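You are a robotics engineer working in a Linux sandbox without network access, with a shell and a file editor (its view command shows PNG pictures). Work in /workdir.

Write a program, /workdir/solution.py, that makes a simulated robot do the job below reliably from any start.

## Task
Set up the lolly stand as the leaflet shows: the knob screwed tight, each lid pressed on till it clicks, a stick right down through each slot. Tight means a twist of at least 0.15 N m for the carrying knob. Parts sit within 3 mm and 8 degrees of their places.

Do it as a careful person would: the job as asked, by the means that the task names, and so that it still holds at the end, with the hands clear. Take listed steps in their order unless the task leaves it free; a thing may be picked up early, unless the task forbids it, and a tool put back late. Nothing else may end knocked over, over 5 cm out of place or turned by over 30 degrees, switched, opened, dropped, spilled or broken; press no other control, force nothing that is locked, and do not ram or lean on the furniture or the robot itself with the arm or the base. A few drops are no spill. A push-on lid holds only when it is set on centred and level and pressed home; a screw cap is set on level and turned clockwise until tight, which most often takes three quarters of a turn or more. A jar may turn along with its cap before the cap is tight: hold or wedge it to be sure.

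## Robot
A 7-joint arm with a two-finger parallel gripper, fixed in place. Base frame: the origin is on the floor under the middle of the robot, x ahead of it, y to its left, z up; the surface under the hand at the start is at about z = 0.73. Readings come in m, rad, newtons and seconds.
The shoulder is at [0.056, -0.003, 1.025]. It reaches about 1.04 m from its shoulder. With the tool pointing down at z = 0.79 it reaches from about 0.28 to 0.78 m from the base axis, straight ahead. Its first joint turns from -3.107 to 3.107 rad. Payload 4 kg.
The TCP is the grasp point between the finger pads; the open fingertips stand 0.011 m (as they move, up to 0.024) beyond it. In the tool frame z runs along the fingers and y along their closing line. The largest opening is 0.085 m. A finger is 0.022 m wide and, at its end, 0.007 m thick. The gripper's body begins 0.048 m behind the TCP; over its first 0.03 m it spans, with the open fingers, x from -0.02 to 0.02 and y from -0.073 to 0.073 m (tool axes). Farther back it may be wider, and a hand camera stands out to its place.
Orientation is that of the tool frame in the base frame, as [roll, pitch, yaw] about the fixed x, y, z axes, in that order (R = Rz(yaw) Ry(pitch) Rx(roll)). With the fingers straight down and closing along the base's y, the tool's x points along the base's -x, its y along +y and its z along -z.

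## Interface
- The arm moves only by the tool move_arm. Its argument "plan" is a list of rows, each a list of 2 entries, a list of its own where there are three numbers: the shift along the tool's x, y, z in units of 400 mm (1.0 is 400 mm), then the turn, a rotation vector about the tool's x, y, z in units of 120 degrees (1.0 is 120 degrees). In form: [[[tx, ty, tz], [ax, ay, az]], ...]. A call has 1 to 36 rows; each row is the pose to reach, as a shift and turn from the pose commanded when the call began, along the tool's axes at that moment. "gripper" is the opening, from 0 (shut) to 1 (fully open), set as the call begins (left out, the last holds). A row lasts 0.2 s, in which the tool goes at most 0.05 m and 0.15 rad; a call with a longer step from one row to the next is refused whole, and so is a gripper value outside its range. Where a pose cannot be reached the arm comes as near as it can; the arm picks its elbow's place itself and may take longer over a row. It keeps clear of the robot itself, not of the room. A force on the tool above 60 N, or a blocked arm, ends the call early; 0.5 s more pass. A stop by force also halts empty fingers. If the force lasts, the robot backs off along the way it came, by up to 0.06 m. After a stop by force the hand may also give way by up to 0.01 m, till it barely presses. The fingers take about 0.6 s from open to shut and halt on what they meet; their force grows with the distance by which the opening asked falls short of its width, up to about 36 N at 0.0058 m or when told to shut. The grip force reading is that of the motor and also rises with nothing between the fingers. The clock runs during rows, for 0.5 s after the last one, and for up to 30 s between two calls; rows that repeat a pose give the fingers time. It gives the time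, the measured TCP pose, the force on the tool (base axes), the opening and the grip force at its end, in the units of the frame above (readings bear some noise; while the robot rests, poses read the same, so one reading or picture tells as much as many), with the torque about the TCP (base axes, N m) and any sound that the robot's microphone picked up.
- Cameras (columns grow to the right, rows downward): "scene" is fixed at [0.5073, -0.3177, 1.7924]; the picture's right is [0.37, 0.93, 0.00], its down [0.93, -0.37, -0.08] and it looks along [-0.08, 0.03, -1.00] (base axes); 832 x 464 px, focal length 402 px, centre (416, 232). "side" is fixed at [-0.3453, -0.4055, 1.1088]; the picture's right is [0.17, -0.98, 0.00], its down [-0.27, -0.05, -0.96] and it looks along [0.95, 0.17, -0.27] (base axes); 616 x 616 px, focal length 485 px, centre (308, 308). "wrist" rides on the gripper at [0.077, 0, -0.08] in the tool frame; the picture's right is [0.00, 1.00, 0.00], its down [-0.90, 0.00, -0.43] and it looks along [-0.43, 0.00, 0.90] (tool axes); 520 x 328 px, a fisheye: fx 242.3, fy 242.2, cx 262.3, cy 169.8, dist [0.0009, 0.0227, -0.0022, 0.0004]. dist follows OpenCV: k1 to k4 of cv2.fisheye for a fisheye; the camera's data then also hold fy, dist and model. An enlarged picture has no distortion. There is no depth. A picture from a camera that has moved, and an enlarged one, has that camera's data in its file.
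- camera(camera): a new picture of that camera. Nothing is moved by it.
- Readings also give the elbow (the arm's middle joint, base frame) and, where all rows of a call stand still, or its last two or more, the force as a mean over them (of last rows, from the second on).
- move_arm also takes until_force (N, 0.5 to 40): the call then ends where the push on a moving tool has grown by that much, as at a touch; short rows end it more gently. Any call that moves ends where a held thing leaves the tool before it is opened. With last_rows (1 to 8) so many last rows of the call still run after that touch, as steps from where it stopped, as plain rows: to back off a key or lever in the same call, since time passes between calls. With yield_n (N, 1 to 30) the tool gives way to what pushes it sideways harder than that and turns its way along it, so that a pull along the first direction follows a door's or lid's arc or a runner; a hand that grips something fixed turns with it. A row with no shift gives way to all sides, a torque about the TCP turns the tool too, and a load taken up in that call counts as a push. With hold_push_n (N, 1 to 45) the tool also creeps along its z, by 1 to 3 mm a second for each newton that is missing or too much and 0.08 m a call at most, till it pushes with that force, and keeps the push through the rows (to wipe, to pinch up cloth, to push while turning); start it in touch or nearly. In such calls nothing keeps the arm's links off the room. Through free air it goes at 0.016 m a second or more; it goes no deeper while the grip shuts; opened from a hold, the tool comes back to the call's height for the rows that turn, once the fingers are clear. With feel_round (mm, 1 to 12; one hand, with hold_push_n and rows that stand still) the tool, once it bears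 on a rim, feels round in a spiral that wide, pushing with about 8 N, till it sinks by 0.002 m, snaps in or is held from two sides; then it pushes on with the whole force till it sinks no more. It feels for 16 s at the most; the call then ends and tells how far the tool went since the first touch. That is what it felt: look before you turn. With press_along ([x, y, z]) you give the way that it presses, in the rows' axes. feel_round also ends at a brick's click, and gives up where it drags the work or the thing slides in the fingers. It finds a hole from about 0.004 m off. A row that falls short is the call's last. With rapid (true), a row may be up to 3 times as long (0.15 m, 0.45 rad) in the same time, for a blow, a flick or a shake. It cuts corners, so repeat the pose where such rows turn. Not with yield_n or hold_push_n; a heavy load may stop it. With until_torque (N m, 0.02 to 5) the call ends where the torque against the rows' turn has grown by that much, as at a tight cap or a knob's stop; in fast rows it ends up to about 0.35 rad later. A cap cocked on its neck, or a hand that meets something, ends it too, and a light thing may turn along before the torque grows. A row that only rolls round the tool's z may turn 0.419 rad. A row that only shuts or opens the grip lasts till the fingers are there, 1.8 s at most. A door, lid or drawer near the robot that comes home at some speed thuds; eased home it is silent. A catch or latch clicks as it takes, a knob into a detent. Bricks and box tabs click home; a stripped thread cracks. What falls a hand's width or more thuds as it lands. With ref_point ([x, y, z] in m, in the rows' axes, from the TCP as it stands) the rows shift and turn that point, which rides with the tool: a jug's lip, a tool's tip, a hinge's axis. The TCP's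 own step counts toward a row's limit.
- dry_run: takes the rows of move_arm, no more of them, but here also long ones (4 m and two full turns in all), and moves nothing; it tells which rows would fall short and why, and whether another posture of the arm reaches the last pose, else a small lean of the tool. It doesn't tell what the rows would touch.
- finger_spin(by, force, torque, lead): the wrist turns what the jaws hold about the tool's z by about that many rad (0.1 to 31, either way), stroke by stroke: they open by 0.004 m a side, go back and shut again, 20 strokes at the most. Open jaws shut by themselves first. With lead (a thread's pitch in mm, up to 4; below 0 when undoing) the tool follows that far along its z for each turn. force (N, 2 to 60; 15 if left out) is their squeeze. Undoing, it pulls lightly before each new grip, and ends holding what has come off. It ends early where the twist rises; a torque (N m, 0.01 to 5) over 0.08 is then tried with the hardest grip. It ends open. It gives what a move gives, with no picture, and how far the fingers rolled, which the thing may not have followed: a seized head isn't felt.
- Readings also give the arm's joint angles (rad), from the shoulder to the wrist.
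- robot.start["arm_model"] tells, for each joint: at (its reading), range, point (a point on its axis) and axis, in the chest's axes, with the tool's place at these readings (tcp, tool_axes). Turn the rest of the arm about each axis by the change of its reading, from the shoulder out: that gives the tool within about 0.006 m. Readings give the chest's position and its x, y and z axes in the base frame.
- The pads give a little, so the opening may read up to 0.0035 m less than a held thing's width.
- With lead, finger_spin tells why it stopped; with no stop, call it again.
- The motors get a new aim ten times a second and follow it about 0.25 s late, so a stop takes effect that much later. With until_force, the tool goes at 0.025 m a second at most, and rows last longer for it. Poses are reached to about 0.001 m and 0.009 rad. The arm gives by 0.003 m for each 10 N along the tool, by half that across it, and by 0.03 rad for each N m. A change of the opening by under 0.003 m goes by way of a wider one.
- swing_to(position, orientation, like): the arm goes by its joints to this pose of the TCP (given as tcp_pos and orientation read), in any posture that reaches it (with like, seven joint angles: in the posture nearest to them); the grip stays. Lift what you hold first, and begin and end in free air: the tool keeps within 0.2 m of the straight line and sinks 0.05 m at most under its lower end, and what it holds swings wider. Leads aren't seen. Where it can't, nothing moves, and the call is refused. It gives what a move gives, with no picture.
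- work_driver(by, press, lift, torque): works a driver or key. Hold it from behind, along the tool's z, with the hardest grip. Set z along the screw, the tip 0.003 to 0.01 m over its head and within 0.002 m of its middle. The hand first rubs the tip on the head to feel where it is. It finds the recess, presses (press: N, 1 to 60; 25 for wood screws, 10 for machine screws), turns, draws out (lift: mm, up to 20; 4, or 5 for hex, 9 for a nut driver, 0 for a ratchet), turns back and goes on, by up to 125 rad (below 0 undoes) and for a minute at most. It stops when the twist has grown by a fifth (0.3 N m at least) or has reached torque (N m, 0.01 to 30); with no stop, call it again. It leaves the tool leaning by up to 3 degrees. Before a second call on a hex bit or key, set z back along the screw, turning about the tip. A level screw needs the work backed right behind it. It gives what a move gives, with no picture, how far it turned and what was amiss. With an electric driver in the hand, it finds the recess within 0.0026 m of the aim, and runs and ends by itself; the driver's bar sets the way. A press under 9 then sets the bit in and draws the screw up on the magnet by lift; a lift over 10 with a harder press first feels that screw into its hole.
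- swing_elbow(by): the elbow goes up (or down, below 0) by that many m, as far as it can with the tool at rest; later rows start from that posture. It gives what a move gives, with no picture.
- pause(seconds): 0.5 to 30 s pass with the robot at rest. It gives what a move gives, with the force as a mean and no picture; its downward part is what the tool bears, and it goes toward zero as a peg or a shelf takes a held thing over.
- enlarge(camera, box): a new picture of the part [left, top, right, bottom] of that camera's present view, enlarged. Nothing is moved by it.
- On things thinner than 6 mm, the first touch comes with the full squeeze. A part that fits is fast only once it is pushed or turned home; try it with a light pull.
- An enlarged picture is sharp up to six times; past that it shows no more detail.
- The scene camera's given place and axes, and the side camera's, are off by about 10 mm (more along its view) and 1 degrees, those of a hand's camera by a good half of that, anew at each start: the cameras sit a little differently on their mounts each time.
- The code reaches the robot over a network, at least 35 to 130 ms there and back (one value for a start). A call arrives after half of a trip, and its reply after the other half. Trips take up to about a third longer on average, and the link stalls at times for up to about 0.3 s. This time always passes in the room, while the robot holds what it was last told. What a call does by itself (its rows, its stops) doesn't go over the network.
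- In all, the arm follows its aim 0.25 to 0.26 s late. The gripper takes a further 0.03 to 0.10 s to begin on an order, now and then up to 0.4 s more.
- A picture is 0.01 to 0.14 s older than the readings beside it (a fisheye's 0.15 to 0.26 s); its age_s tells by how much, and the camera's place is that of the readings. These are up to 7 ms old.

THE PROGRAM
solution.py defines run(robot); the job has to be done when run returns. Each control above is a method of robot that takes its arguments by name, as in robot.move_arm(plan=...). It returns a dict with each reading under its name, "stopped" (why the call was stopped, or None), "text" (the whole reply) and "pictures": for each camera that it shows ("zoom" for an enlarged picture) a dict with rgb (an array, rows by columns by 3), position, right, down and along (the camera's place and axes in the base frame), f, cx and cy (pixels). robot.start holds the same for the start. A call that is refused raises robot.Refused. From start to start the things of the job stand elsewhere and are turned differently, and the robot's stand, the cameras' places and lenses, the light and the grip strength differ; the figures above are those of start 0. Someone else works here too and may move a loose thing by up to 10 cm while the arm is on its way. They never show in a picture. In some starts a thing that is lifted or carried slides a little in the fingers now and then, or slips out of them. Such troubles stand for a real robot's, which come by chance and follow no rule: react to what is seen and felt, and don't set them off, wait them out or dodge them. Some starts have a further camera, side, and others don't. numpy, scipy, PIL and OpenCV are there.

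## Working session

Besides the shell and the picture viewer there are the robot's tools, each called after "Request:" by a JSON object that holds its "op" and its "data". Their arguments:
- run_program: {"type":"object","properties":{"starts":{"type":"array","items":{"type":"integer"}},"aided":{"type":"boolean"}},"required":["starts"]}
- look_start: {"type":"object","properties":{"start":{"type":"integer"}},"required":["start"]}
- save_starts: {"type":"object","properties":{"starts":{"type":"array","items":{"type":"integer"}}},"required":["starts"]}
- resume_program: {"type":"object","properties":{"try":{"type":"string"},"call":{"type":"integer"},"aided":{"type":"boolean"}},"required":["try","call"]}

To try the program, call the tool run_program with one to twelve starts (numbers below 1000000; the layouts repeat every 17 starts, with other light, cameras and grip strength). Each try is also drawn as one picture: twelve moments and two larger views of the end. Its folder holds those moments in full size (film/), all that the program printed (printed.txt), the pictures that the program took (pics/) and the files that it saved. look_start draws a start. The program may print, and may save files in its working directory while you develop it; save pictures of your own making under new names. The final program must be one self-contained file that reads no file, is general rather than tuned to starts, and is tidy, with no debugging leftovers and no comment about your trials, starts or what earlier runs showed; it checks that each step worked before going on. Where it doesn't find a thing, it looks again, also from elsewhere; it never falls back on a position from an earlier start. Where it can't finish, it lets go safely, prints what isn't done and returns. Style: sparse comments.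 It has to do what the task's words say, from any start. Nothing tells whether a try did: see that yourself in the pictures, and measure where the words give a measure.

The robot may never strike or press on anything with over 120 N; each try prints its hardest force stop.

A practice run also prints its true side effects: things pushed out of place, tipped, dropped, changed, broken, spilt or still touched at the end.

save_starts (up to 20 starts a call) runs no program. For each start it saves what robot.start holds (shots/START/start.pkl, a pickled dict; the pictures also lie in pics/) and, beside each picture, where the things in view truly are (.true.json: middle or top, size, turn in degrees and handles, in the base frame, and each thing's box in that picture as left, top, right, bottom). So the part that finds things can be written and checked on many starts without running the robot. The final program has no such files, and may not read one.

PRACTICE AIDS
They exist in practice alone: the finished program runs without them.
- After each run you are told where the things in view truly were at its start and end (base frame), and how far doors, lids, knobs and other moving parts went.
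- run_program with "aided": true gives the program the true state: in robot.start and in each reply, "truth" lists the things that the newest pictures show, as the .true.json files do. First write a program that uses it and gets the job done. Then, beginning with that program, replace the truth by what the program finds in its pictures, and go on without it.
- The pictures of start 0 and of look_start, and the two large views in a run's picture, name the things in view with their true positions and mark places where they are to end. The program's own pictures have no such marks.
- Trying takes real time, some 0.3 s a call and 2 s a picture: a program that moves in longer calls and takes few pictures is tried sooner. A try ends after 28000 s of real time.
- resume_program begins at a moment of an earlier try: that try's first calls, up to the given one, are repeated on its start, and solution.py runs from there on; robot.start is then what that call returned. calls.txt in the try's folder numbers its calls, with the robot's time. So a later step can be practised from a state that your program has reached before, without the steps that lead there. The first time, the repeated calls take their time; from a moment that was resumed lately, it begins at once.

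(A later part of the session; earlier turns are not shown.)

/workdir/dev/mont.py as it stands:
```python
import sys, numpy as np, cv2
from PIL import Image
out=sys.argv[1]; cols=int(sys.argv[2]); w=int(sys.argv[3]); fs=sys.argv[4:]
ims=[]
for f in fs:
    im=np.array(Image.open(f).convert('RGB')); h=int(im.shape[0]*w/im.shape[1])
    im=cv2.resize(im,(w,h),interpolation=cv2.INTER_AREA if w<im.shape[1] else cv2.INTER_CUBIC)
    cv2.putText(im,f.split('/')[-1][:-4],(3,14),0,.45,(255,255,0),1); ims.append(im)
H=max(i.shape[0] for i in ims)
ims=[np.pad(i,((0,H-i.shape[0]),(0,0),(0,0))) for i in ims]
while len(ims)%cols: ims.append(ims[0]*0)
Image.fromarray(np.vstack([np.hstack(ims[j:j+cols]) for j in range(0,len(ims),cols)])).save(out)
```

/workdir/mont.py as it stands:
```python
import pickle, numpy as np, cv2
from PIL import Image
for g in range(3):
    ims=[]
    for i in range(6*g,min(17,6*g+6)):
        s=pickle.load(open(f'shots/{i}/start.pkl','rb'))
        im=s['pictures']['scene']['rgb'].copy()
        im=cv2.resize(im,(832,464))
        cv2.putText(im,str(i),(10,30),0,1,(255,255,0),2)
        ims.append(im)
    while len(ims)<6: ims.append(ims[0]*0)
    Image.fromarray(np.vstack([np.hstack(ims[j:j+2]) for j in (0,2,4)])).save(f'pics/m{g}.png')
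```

View /workdir/pics/a.png

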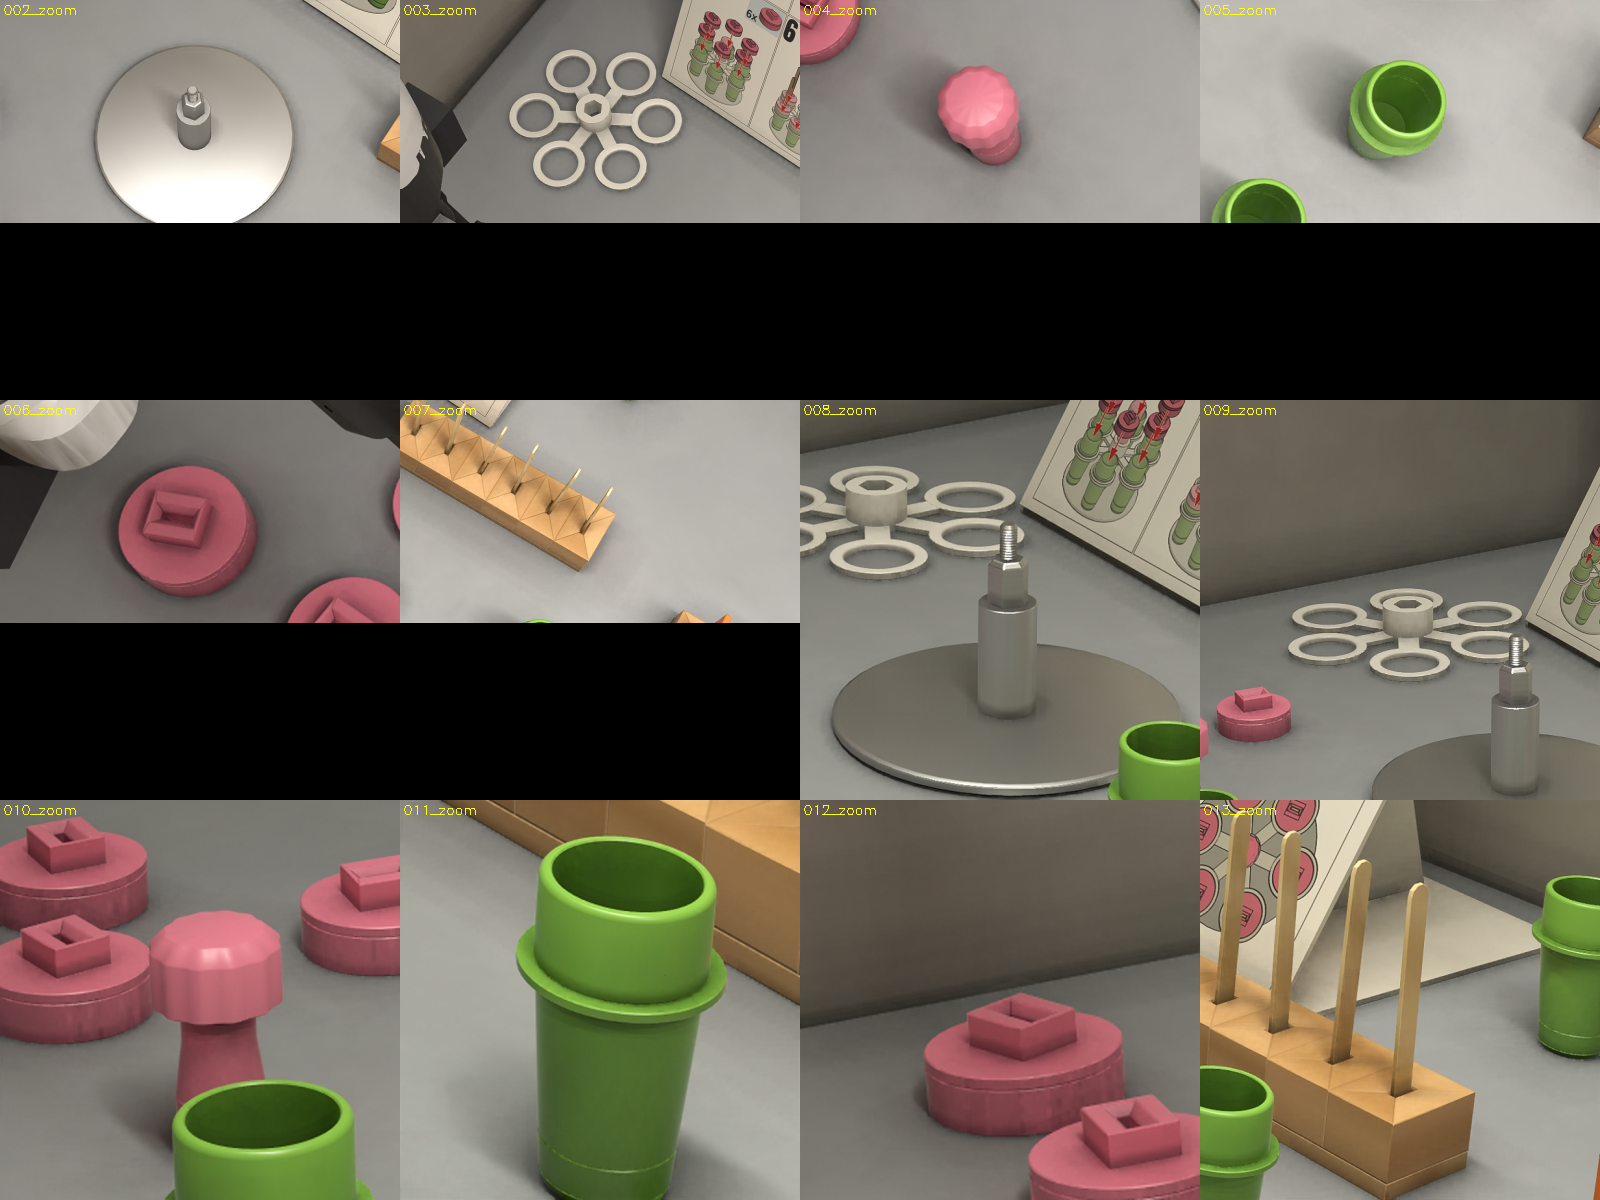

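View /workdir/runs/002_start4/pics/001_zoom.png

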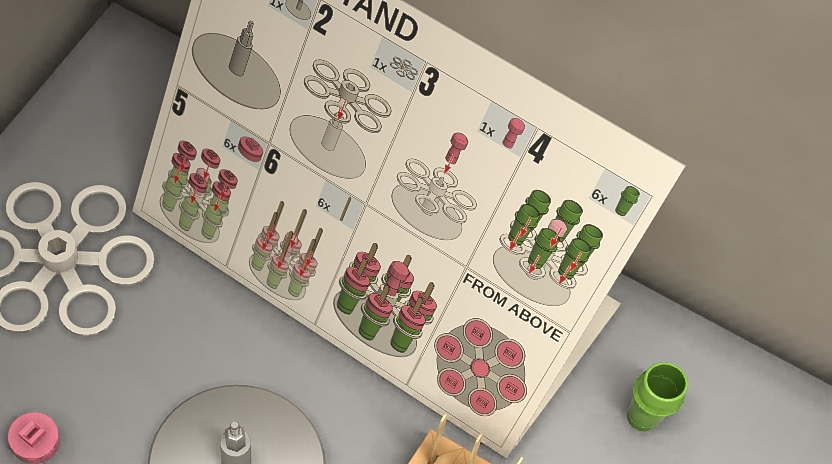

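View /workdir/runs/002_start4/film.png

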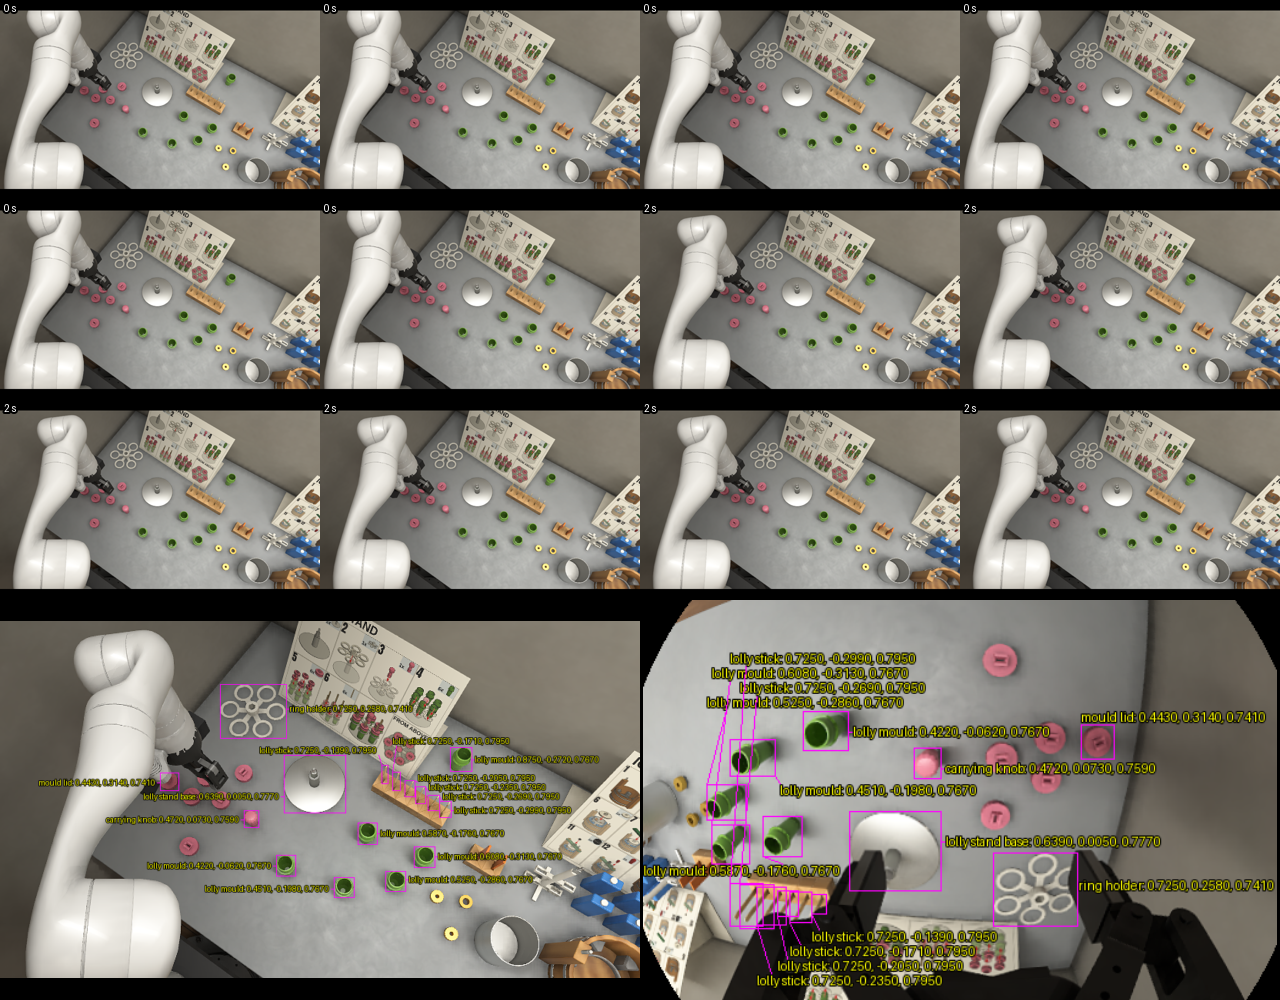

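```bash
cd /workdir; cat > dev/lib0.py <<'E'
import numpy as np, pickle
from scipy.spatial.transform import Rotation as Rot

def proj(p,X):
    d=np.asarray(X)-p['position']
    return p['cx']+p['f']*(d@p['right'])/(d@p['along']), p['cy']+p['f']*(d@p['down'])/(d@p['along'])
def fproj(p,X):
    d=np.asarray(X)-p['position']; x,y,z=d@p['right'],d@p['down'],d@p['along']
    r=np.hypot(x,y); t=np.arctan2(r,z); k=p['dist']
    td=t*(1+k[0]*t**2+k[1]*t**4+k[2]*t**6+k[3]*t**8)
    return p['cx']+p['f']*td*x/r, p['cy']+p['fy']*td*y/r
def orient(yaw,tilt=0):
    # yaw: heading of tool x; tilt: fingers lean toward heading
    return Rot.from_euler('z',yaw).as_matrix()@Rot.from_euler('y',-tilt).as_matrix()@np.diag([1.,-1,-1])
class A:
    def __init__(s,robot): s.rb=robot; s.set(robot.start); s.log=[]
    def set(s,r):
        s.r=r; s.p=np.array(r['tcp_pos']); s.R=Rot.from_euler('xyz',r['orientation']).as_matrix(); s.q=np.array(r['joint angles']); return r
    def go(s,p,R=None,**kw):
        R=s.R if R is None else R
        d=s.R.T@(np.array(p)-s.p); w=Rot.from_matrix(s.R.T@R).as_rotvec()
        n=int(max(1,np.ceil(np.linalg.norm(d)/.04),np.ceil(np.linalg.norm(w)/.13)))
        rows=[[list(d*k/n/.4),list(w*k/n/np.radians(120))] for k in range(1,n+1)]
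        r=s.set(s.rb.move_arm(plan=rows,**kw))
        print('go',np.round(p,4),'err mm',np.round((s.p-p)*1e3,1),'rot',np.round(Rot.from_matrix(R.T@s.R).as_rotvec(),3),r['joint angles'],r['elbow'],r['stopped'],r['ft_force'])
        return r
    def swing(s,p,R,like=None):
        kw={} if like is None else dict(like=list(like))
        r=s.set(s.rb.swing_to(position=list(p),orientation=list(Rot.from_matrix(R).as_euler('xyz')),**kw))
        print('swing',np.round(p,4),'err mm',np.round((s.p-p)*1e3,1),'rot',np.round(Rot.from_matrix(R.T@s.R).as_rotvec(),3),r['joint angles'],r['elbow'],r['stopped'],r['time'])
        return r
    def wcam(s):
        w=dict(s.rb.start['pictures']['wrist'])
        w['position']=s.p+s.R@[.077,0,-.08]; w['right']=s.R@[0,1,0]; w['down']=s.R@[-.902,0,-.4316]; w['along']=s.R@[-.4316,0,.902]
        return w
    def zoom(s,X,h,tag='',cam='wrist'):
        u,v=fproj(s.wcam(),X) if cam=='wrist' else proj(s.rb.start['pictures'][cam],X)
        try: r=s.rb.enlarge(camera=cam,box=[int(u-h),int(v-h),int(u+h),int(v+h)])
        except s.rb.Refused as e: print('refused',tag,e); return
        z=r['pictures']['zoom']; s.log.append(dict(tag=tag,cam=cam,pic=z,p=s.p,R=s.R,q=s.q,X=X))
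        print('zoom',tag,round(u),round(v),h,r['text'],z['rgb'].shape,z['f'],z['cx'],z['cy'],z['along'],s.wcam()['along'].round(4))
        return z
    def save(s): pickle.dump(s.log,open('log.pkl','wb'))
E
cat dev/lib0.py - > solution.py <<'E'
def run(robot):
    a=A(robot); s=robot.start
    for box in ([470,120,570,190],[430,95,530,165],[390,70,480,140],[520,50,610,120]):
        robot.enlarge(camera='scene',box=box)
    T={t['name']:np.array(t['centre']) for t in s['truth']}
    a.swing([.5,0,1.0],orient(0),like=[0,.4,0,1.5,0,1.2,0])
    robot.camera(camera='wrist')
    for cam in ('side','scene'): robot.camera(camera=cam)
    a.go([.5,0,.9],orient(-1.4+0.0))
    a.zoom(a.p+[0,0,.1],130,'hand','side')
    a.go([.5,0,.9],orient(.2))
    a.zoom(a.p+[0,0,.1],130,'hand','side')
    B=T['lolly stand base']
    for yaw in (0,1.57,-1.57,2.8):
        a.go([B[0],B[1],.95],orient(yaw/2))
        a.go([B[0],B[1],.88],orient(yaw))
        a.zoom([B[0],B[1],.80],45,'post')
        a.zoom([B[0],B[1],.74],110,'base')
    robot.camera(camera='wrist')
    a.go([.6,.1,.95],orient(1.2))
    H=T['ring holder']
    a.go([H[0],H[1],.84],orient(.35,.35))
    a.zoom(H,140,'holder'); a.zoom(H+[0,0,.01],43,'hub')
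    robot.camera(camera='side')
    a.go([.6,.1,.95],orient(0))
    K=T['carrying knob']
    a.go([K[0],K[1],.85],orient(0)); a.zoom(K,55,'knob')
    a.go([K[0],K[1],.85],orient(1.57)); a.zoom(K,55,'knob')
    L=np.array([.443,.314,.741]); 
    a.go([L[0],L[1]-.04,.9],orient(0));a.go([L[0],L[1]-.04,.84],orient(-1.57)); a.zoom(L,45,'lid');robot.camera(camera='wrist')
    M=np.array([.422,-.062,.767])
    a.go([M[0],M[1],.92],orient(0)); a.zoom(M,50,'mould')
    a.go([M[0],M[1],.85],orient(0)); a.zoom(M,70,'mould')
    a.go([M[0]+.06,M[1],.87],orient(0)); a.zoom(M,70,'mould')
    a.go([M[0]-.09,M[1],.87],orient(0,.4)); a.zoom(M,70,'mould')
    S=np.array([.725,-.205,.81])
    a.go([.6,-.2,.95],orient(0))
    a.go([S[0],S[1],.91],orient(0)); a.zoom(S,100,'stick'); robot.camera(camera='wrist')
    a.go([S[0],S[1],.91],orient(-1.)); a.zoom(S,100,'stick')
    a.save()
E
```

```text
(no output)
```

Request:
{"op": "run_program", "data": {"starts": [4], "aided": true}}

```text
start 4: the program ran to its end; ended at 71 s after 57 calls; force stops 0; side effects: none; picture: runs/003_start4/film.png
truly, at the start (base frame, m): lolly stand base middle [0.639, 0.005, 0.777], turned -109.0 degrees; ring holder middle [0.725, 0.258, 0.741], turned -60.0 degrees; lolly mould middle [0.587, -0.176, 0.767], turned 35.0 degrees; lolly stick middle [0.725, -0.139, 0.795], turned 0.0 degrees; lolly mould middle [0.422, -0.062, 0.767], turned -58.0 degrees; lolly stick middle [0.725, -0.171, 0.795], turned 0.0 degrees; lolly mould middle [0.451, -0.198, 0.767], turned 101.0 degrees; lolly stick middle [0.725, -0.205, 0.795], turned 0.0 degrees; lolly mould middle [0.525, -0.286, 0.767], turned -149.0 degrees; lolly stick middle [0.725, -0.235, 0.795], turned 0.0 degrees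; lolly mould middle [0.875, -0.272, 0.767], turned 43.0 degrees; lolly stick middle [0.725, -0.269, 0.795], turned 0.0 degrees; lolly mould middle [0.608, -0.313, 0.767], turned 14.0 degrees; lolly stick middle [0.725, -0.299, 0.795], turned 0.0 degrees; carrying knob middle [0.472, 0.073, 0.759], turned -114.0 degrees; mould lid middle [0.443, 0.314, 0.741], turned 113.0 degrees
truly, at the end (base frame, m): lolly stand base middle [0.639, 0.005, 0.777], turned -109.0 degrees; ring holder middle [0.725, 0.258, 0.741], turned -60.0 degrees; lolly mould middle [0.587, -0.176, 0.767], turned 35.0 degrees; lolly stick middle [0.725, -0.139, 0.795], turned 0.0 degrees; lolly mould middle [0.463, -0.031, 0.767], turned -60.0 degrees; lolly stick middle [0.725, -0.171, 0.795], turned 0.0 degrees; lolly mould middle [0.451, -0.198, 0.767], turned 101.0 degrees; lolly stick middle [0.725, -0.205, 0.795], turned 0.0 degrees; lolly mould middle [0.525, -0.286, 0.767], turned -149.0 degrees; lolly stick middle [0.725, -0.235, 0.795], turned 0.0 degrees; lolly mould middle [0.875, -0.272, 0.767], turned 43.0 degrees; lolly stick middle [0.725, -0.269, 0.795], turned 0.0 degrees; lolly mould middle [0.608, -0.313, 0.767], turned 14.0 degrees; lolly stick middle [0.725, -0.299, 0.795], turned 0.0 degrees; carrying knob middle [0.472, 0.073, 0.759], turned -114.0 degrees; mould lid middle [0.443, 0.314, 0.741], turned 113.0 degrees
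[-0.7 -0.5  0.6] rot [ 0.002 -0.002 -0.001] [0.857, 0.632, 0.365, 1.731, -0.291, 0.829, -1.929] [0.2259, 0.1839, 1.3626] None [0.5, -0.3, 0.4]
zoom lid 262 202 45 5.53 times; it has an f, cx and cy of its own (520, 520, 3) 1339.2 267.5 77.9 [ 0.0019  0.4318 -0.902 ] [ 7.000e-04  4.334e-01 -9.011e-01]
go [ 0.422 -0.062  0.92 ] err mm [1.3 0.3 2. ] rot [ 0.001 -0.    -0.002] [-0.106, 0.295, 0.084, 1.95, -0.031, 0.901, 0.206] [0.1824, -0.0146, 1.4284] None [0.1, 0.0, 0.3]
zoom mould 263 140 50 4.94 times; it has an f, cx and cy of its own (520, 520, 3) 1196.4 261.4 422.1 [-4.292e-01 -3.000e-04 -9.032e-01] [-4.316e-01 -3.000e-04 -9.020e-01]
go [ 0.422 -0.062  0.85 ] err mm [-1.  -0.7 -1.4] rot [ 0.    -0.005 -0.002] [-0.119, 0.429, 0.073, 2.056, -0.047, 0.663, 0.225] [0.2342, -0.0276, 1.4074] None [-0.2, 0.5, -0.6]
zoom mould 261 168 70 3.50 times; it has an f, cx and cy of its own (520, 520, 3) 848.1 265.1 270.6 [-0.4316 -0.001  -0.902 ] [-4.361e-01 -5.000e-04 -8.998e-01]
go [ 0.482 -0.062  0.87 ] err mm [0.8 0.4 1. ] rot [-0.007 -0.     0.002] [-0.086, 0.489, 0.08, 1.84, -0.042, 0.815, 0.185] [0.253, -0.0213, 1.3968] None [0.0, -0.7, 1.1]
zoom mould 262 217 70 3.32 times; it has an f, cx and cy of its own (520, 520, 3) 805.0 260.9 81.3 [-0.4276 -0.0055 -0.904 ] [-0.4316 -0.0051 -0.902 ]
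go [ 0.332 -0.062  0.87 ] err mm [21.3  1.2 -0.1] rot [ 0.001 -0.056  0.   ] [-0.663, 0.155, -0.387, 2.527, -0.274, 0.145, 0.555] [0.1088, -0.0414, 1.4425] None [-0.7, -0.7, -0.6]
zoom mould 264 118 70 3.30 times; it has an f, cx and cy of its own (520, 520, 3) 798.6 257.1 458.9 [-9.830e-02  7.000e-04 -9.951e-01] [-1.021e-01  5.000e-04 -9.947e-01]
go [ 0.6  -0.2   0.95] err mm [ 0.4 -1.2  0.8] rot [ 0.001  0.002 -0.002] [-0.391, 0.71, -0.066, 1.133, 0.044, 1.3, 0.332] [0.3108, -0.1103, 1.3438] None [1.0, 0.9, 0.4]
go [ 0.725 -0.205  0.91 ] err mm [-0.8  0.  -0.2] rot [-0.001 -0.002 -0.   ] [-0.307, 1.136, -0.038, 0.379, 0.035, 1.627, 0.293] [0.4217, -0.1218, 1.2018] None [-0.6, -0.3, -0.5]
zoom stick 262 159 100 2.27 times; it has an f, cx and cy of its own (520, 520, 3) 550.1 260.7 293.9 [-4.295e-01  2.000e-04 -9.031e-01] [-4.334e-01 -5.000e-04 -9.011e-01]
go [ 0.725 -0.205  0.91 ] err mm [0.4 0.3 0. ] rot [0.004 0.    0.006] [-0.29, 1.134, 0.072, 0.382, -0.068, 1.623, -0.689] [0.4239, -0.1154, 1.201] None [-0.8, -0.4, 0.2]
zoom stick 263 160 100 2.27 times; it has an f, cx and cy of its own (520, 520, 3) 550.7 257.8 291.1 [-0.2266  0.3648 -0.9031] [-0.2283  0.3663 -0.902 ]
```

```bash
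cd /workdir; R=runs/003_start4; ls $R $R/pics | grep -v json | tr '\n' ' '; grep -v '^zoom' $R/printed.txt | cut -c1-200| head -22; python3 dev/mont.py pics/a.png 2 830 $R/pics/00[1-4]_zoom.png
```

```text
runs/003_start4: calls.txt film film.png log.pkl pics printed.txt solution.py  runs/003_start4/pics: 000_scene.png 000_side.png 000_wrist.png 001_zoom.png 002_zoom.png 003_zoom.png 004_zoom.png 007_wrist.png 008_side.png 009_scene.png 011_zoom.png 014_zoom.png 017_zoom.png 018_zoom.png 022_zoom.png 023_zoom.png 027_zoom.png 028_zoom.png 032_zoom.png 033_zoom.png 034_wrist.png 038_zoom.png 039_side.png 043_zoom.png 046_zoom.png 050_zoom.png 051_wrist.png 053_zoom.png 055_zoom.png 058_zoom.png 060_zoom.png 064_zoom.png 065_wrist.png 067_zoom.png swing [0.5 0.  1. ] err mm [-0.2  0.   0.1] rot [ 0.002 -0.005 -0.002] [-0.005, 0.356, -0.002, 1.571, 0.0, 1.22, 0.005] [0.207, -0.0056, 1.4218] None 8.2
go [0.5 0.  0.9] err mm [-0.2 -0.3 -0.3] rot [0.006 0.002 0.009] [0.209, 0.471, 0.302, 1.768, -0.169, 0.922, -1.244] [0.25, 0.0359, 1.4013] None [0.7, -0.5, -0.1]
go [0.5 0.  0.9] err mm [0.8 0.2 0.4] rot [-0.002  0.    -0.009] [-0.075, 0.473, -0.106, 1.751, 0.063, 0.92, 0.154] [0.2512, -0.018, 1.3964] None [0.2, -0.5, 0.3]
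go [0.639 0.005 0.95 ] err mm [-0.5 -0.6 -1.4] rot [ 0.002 -0.007  0.   ] [-0.014, 0.721, -0.037, 1.117, 0.023, 1.311, -0.021] [0.3369, -0.0101, 1.3428] None [1.1, 0.2, -0.4]
go [0.639 0.005 0.88 ] err mm [0.1 0.1 1.6] rot [ 0.001  0.003 -0.   ] [-0.01, 0.775, -0.035, 1.241, 0.026, 1.122, -0.024] [0.356, -0.0105, 1.3231] None [-0.4, 0.3, 1.3]
go [0.639 0.005 0.95 ] err mm [ 0.9 -0.1 -0.8] rot [0.001 0.004 0.003] [-0.105, 0.73, -0.227, 1.121, 0.154, 1.304, 0.677] [0.3362, -0.0343, 1.3405] None [0.6, -0.3, -0.3]
go [0.639 0.005 0.88 ] err mm [ 0.2  0.  -0.2] rot [ 0.002 -0.003 -0.004] [-0.188, 0.82, -0.396, 1.223, 0.316, 1.161, 1.354] [0.3567, -0.0615, 1.3152] None [0.1, 0.5, -0.2]
go [0.639 0.005 0.95 ] err mm [-0.2  0.7  0.8] rot [0.005 0.    0.002] [0.087, 0.71, 0.166, 1.134, -0.117, 1.302, -0.717] [0.3311, 0.0221, 1.3436] None [0.3, -0.7, -0.6]
go [0.639 0.005 0.88 ] err mm [-0.4 -0.5 -0.7] rot [-0.004  0.003  0.006] [0.183, 0.792, 0.346, 1.244, -0.264, 1.154, -1.401] [0.3589, 0.0505, 1.3187] None [-1.3, -0.5, -0.7]
go [0.639 0.005 0.95 ] err mm [-0.5 -0.1 -0.3] rot [-0.004  0.002 -0.007] [-0.171, 0.744, -0.367, 1.122, 0.253, 1.314, 1.237] [0.3384, -0.0525, 1.3375] None [-0.3, -0.2, -0.2]
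go [0.639 0.005 0.88 ] err mm [ 0.5 -0.5  0.5] rot [ 0.006  0.003 -0.001] [-0.312, 0.887, -0.681, 1.21, 0.548, 1.23, 2.435] [0.369, -0.1052, 1.294] None [0.3, 0.1, 0.3]
go [0.6  0.1  0.95] err mm [ 0.1 -0.1  0.1] rot [-0.004  0.002  0.003] [0.005, 0.667, -0.33, 1.257, 0.213, 1.246, 0.864] [0.317, -0.0047, 1.3583] None [0.3, -0.4, 0.3]
go [0.725 0.258 0.84 ] err mm [0.  0.2 0.5] rot [ 0.001 -0.001  0.002] [0.344, 0.913, -0.059, 1.164, 0.082, 0.719, -0.075] [0.374, 0.1081, 1.2834] None [-0.2, 0.2, -0.5]
refused holder 339 is not a number from 0 to 328
go [0.6  0.1  0.95] err mm [-0.3  0.3 -2.1] rot [0.002 0.    0.   ] [0.183, 0.644, 0.005, 1.265, -0.005, 1.234, -0.178] [0.3103, 0.042, 1.3617] None [-0.3, 0.3, -0.7]
go [0.472 0.073 0.85 ] err mm [-0.2  0.8  1. ] rot [ 0.004  0.002 -0.   ] [0.168, 0.51, -0.005, 1.89, 0.0, 0.74, -0.175] [0.2604, 0.0299, 1.3948] None [-0.3, -0.1, 0.0]
go [0.472 0.073 0.85 ] err mm [ 0.5 -1.7  0.7] rot [-0.004 -0.007 -0.001] [-0.127, 0.559, -0.431, 1.876, 0.333, 0.777, 1.086] [0.281, -0.03, 1.3806] None [-0.4, -0.5, -0.1]
go [0.443 0.274 0.9  ] err mm [ 0.5 -0.3  0.1] rot [ 0.004 -0.005  0.002] [0.586, 0.532, -0.042, 1.641, 0.019, 0.972, -0.634] [0.2399, 0.1127, 1.3877] None [-0.5, -0.1, -0.6]
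go [0.443 0.274 0.84 ] err mm [-0.7 -0.5  0.6] rot [ 0.002 -0.002 -0.001] [0.857, 0.632, 0.365, 1.731, -0.291, 0.829, -1.929] [0.2259, 0.1839, 1.3626] None [0.5, -0.3, 0.4]
go [ 0.422 -0.062  0.92 ] err mm [1.3 0.3 2. ] rot [ 0.001 -0.    -0.002] [-0.106, 0.295, 0.084, 1.95, -0.031, 0.901, 0.206] [0.1824, -0.0146, 1.4284] None [0.1, 0.0, 0.3]
go [ 0.422 -0.062  0.85 ] err mm [-1.  -0.7 -1.4] rot [ 0.    -0.005 -0.002] [-0.119, 0.429, 0.073, 2.056, -0.047, 0.663, 0.225] [0.2342, -0.0276, 1.4074] None [-0.2, 0.5, -0.6]
go [ 0.482 -0.062  0.87 ] err mm [0.8 0.4 1. ] rot [-0.007 -0.     0.002] [-0.086, 0.489, 0.08, 1.84, -0.042, 0.815, 0.185] [0.253, -0.0213, 1.3968] None [0.0, -0.7, 1.1]
```

View /workdir/pics/a.png

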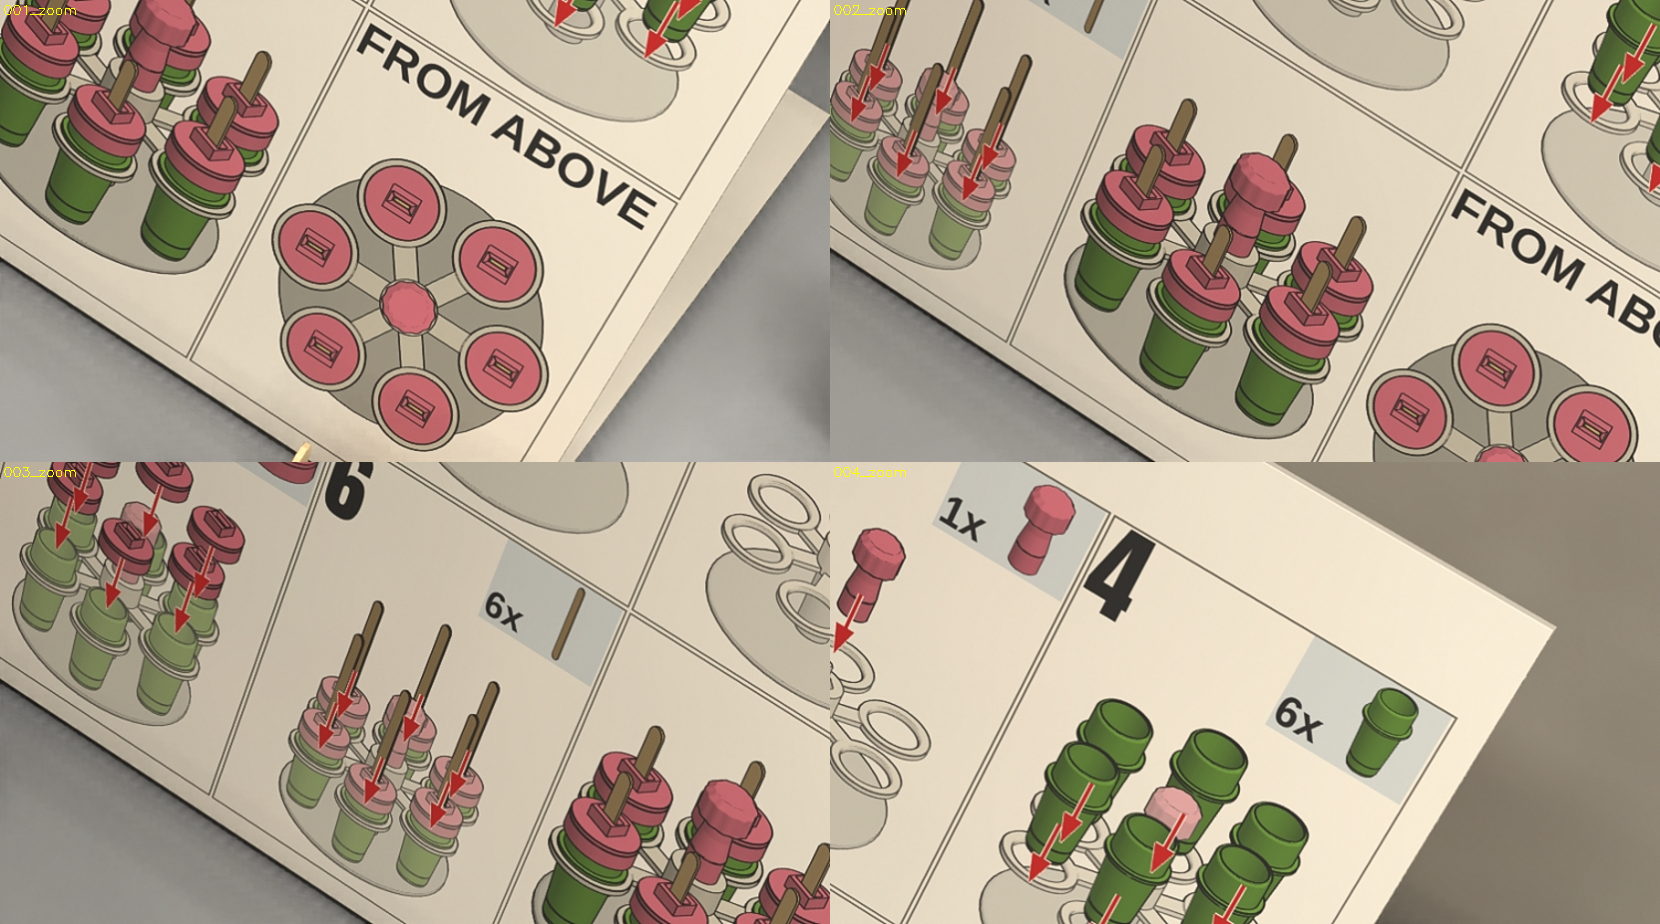

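```bash
cd /workdir; R=runs/003_start4/pics; python3 dev/mont.py pics/a.png 3 520 $R/{011,014,017,018,022,027,038,043,046}_zoom.png;  python3 dev/mont.py pics/b.png 3 520 $R/{050,053,055,060,064,067}_zoom.png $R/{007,051,065}_wrist.png
```

```text
(no output)
```

View /workdir/pics/a.png

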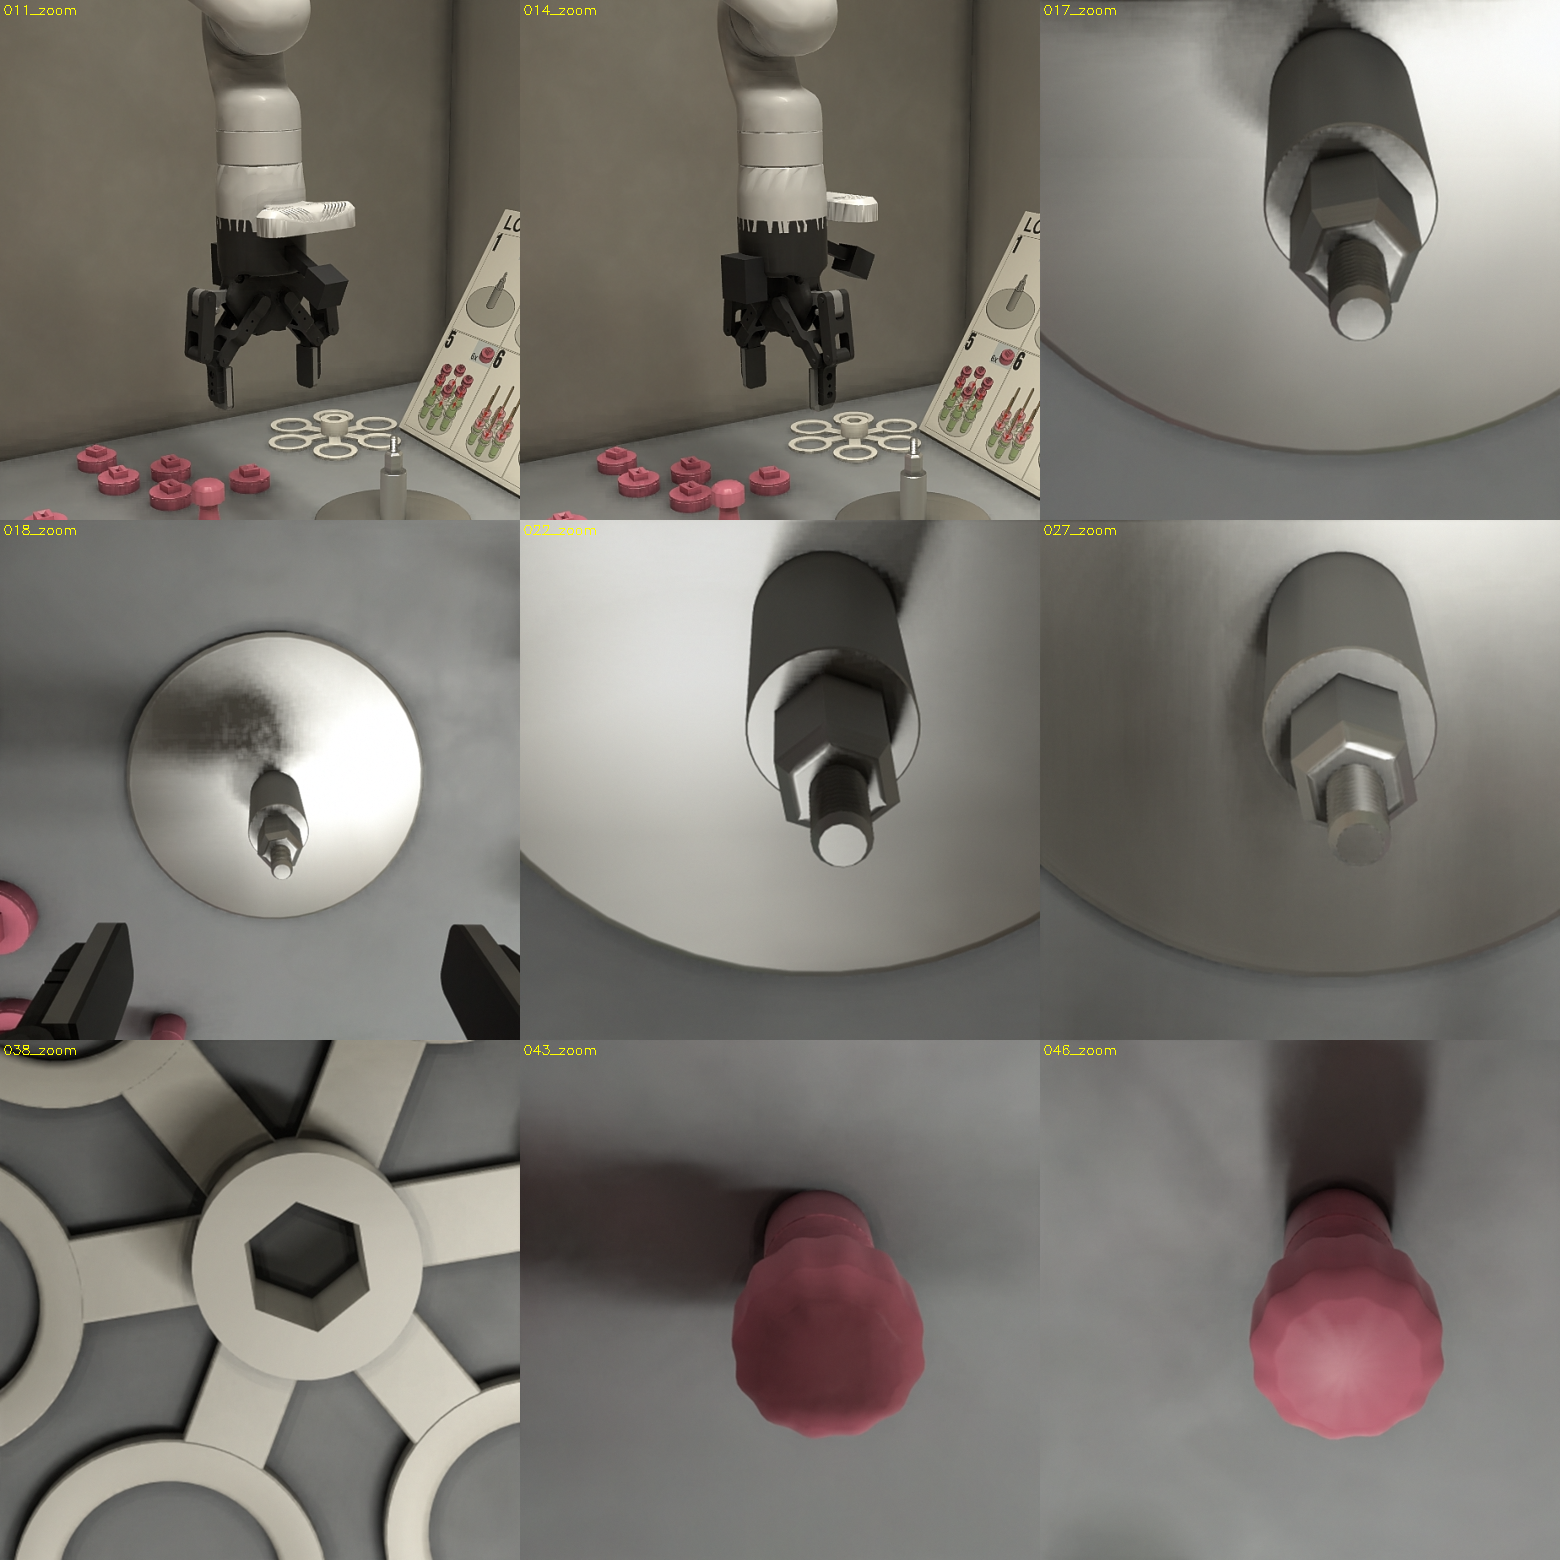

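View /workdir/pics/b.png

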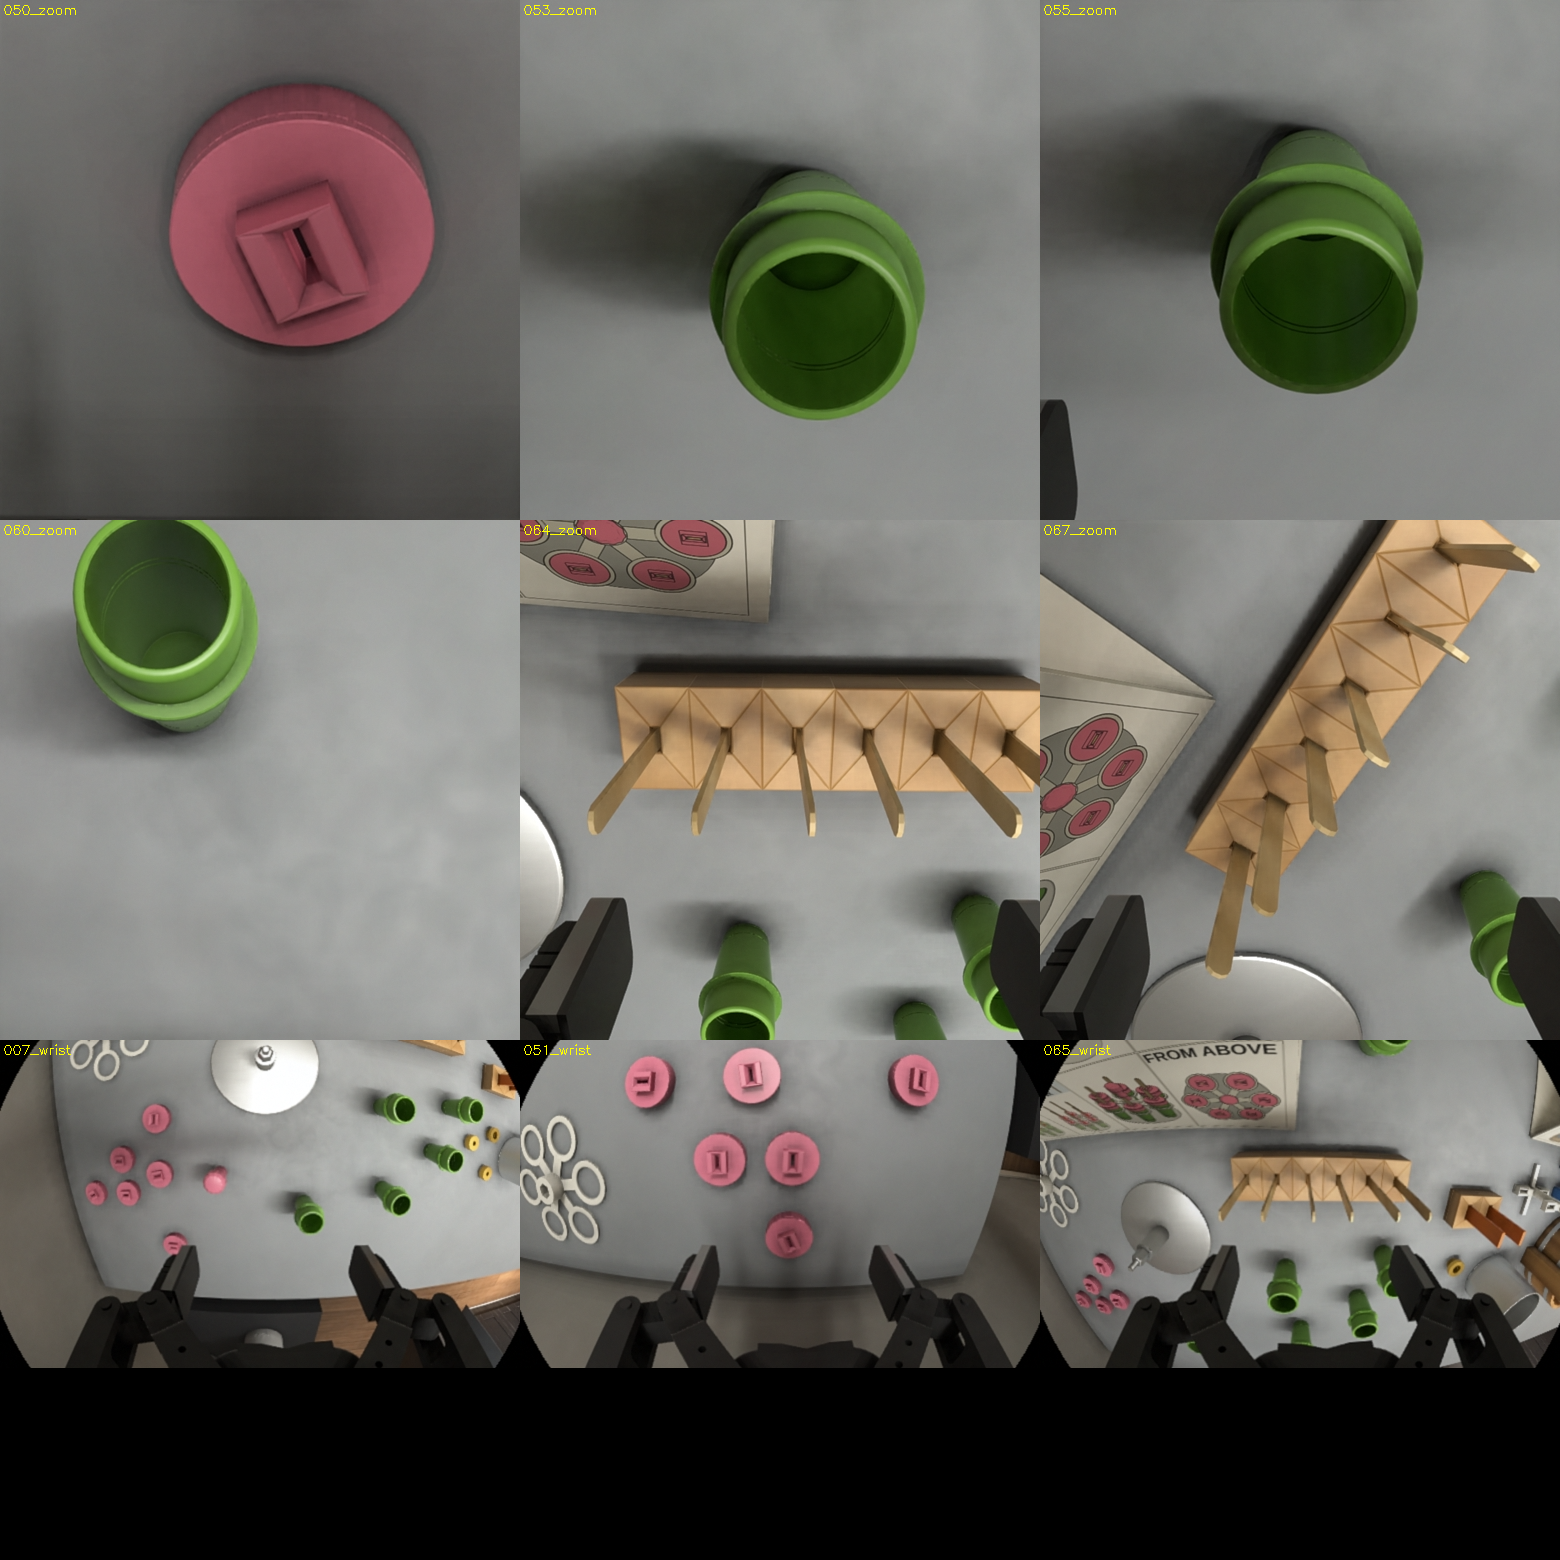

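```bash
cd /workdir; cat dev/lib0.py - > solution.py <<'E'
def run(robot):
    a=A(robot); s=robot.start
    T={t['name']:np.array(t['centre']) for t in s['truth']}
    a.swing([.5,0,1.0],orient(0),like=[0,.4,0,1.5,0,1.2,0])
    def st(n=1):
        for i in range(n):
            r=a.set(robot.pause(seconds=.5 if n>1 else 1.))
            if n>1: print('  settle',r['time'],r['tcp_pos'],r['orientation'],r['ft_force'],r['moment'])
    def view(X,yaw,tilt,dist,h,tag,off=0.,n=1):
        R=orient(yaw,tilt); al=R@[-.4316,0,.902]
        p=np.array(X)-al*dist-R@[.077,0,-.08]+R@[0,off,0]
        if p[2]<.86: print('low',tag,p); return
        if np.linalg.norm(a.p-p)>.08: 
            a.go([a.p[0],a.p[1],max(a.p[2],.92)]); a.go([p[0],p[1],max(p[2],.92)],R)
        a.go(p,R); st(n); a.zoom(X,h,tag)
    st(4)
    for yaw in (-1.8,-.25,1.32):
        a.go([.42,-.2,1.0],orient(yaw/2)); a.go([.42,-.2,1.0],orient(yaw)); st(); a.zoom(a.p+[0,0,.13],140,'hand','side')
    a.go([.42,-.2,1.0],orient(0)); a.go([.42,-.2,1.0],orient(-1.8))
    for g in (.6,.3,0):
        a.go(a.p,gripper=g); st(); print(a.r['width'],a.r['grasp_force']); a.zoom(a.p+[0,0,.04],60,'fing%g'%g,'side'); a.zoom(a.p,90,'wfing')
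    a.go(a.p,gripper=1); a.go([.5,-.1,1.0],orient(0))
    B=T['lolly stand base'].copy(); B[2]=.76
    for k,(yaw,tilt,d) in enumerate(((0,0,.26),(1.3,0,.26),(2.5,-.3,.3),(1.,.35,.24),(-1.,.35,.24),(-1.6,-.2,.28),(-2.6,-.3,.28),(-.5,.4,.24))):
        view(B,yaw,tilt,d,95,'base',n=4 if k<3 else 1); a.zoom([B[0],B[1],.805],44,'post')
    H=T['ring holder']
    for yaw,tilt,d in ((.35,.42,.25),(-.6,.3,.25),(-1.8,-.1,.3),(-2.7,-.2,.3)):
        view(H,yaw,tilt,d,110,'holder'); a.zoom(H+[0,0,.005],44,'hub')
    a.go([.55,.1,1.],orient(-1.3))
    K=T['carrying knob']
    for yaw,tilt,d in ((0,.4,.22),(0,-.35,.24),(-1.57,-.5,.27),(1.,-.5,.27)): view(K,yaw,tilt,d,44,'knob')
    L=np.array([.443,.314,.741])
    a.go([.5,.1,1.],orient(0))
    for yaw,tilt,d in ((-1.57,0,.24),(-.9,-.4,.28),(-2.2,-.4,.28)): view(L,yaw,tilt,d,44,'lid')
    M=np.array([.587,-.176,.77])
    a.go([.5,.1,1.],orient(0))
    for yaw,tilt,d in ((0,.42,.23),(1.57,-.5,.27),(2.6,-.5,.27),(-1.,0,.24)): view(M,yaw,tilt,d,50,'mould')
    S=np.array([.725,-.22,.79])
    for yaw,tilt,d in ((-.3,.42,.27),(-1.57,-.2,.3),(-2.6,-.4,.3)): view(S,yaw,tilt,d,100,'stick')
    a.go([.5,-.1,1.1],orient(-1.3))
    for p,yaw,tilt in (([.5,0,1.15],0,.5),([.5,.15,1.15],.4,.6),([.5,-.2,1.15],-.4,.6)):
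        a.go(p,orient(yaw,tilt)); st(); r=robot.camera(camera='wrist'); a.log.append(dict(tag='survey',cam='wrist',pic=r['pictures']['wrist'],p=a.p,R=a.R,q=a.q))
    a.save()
E
```

```text
(no output)
```

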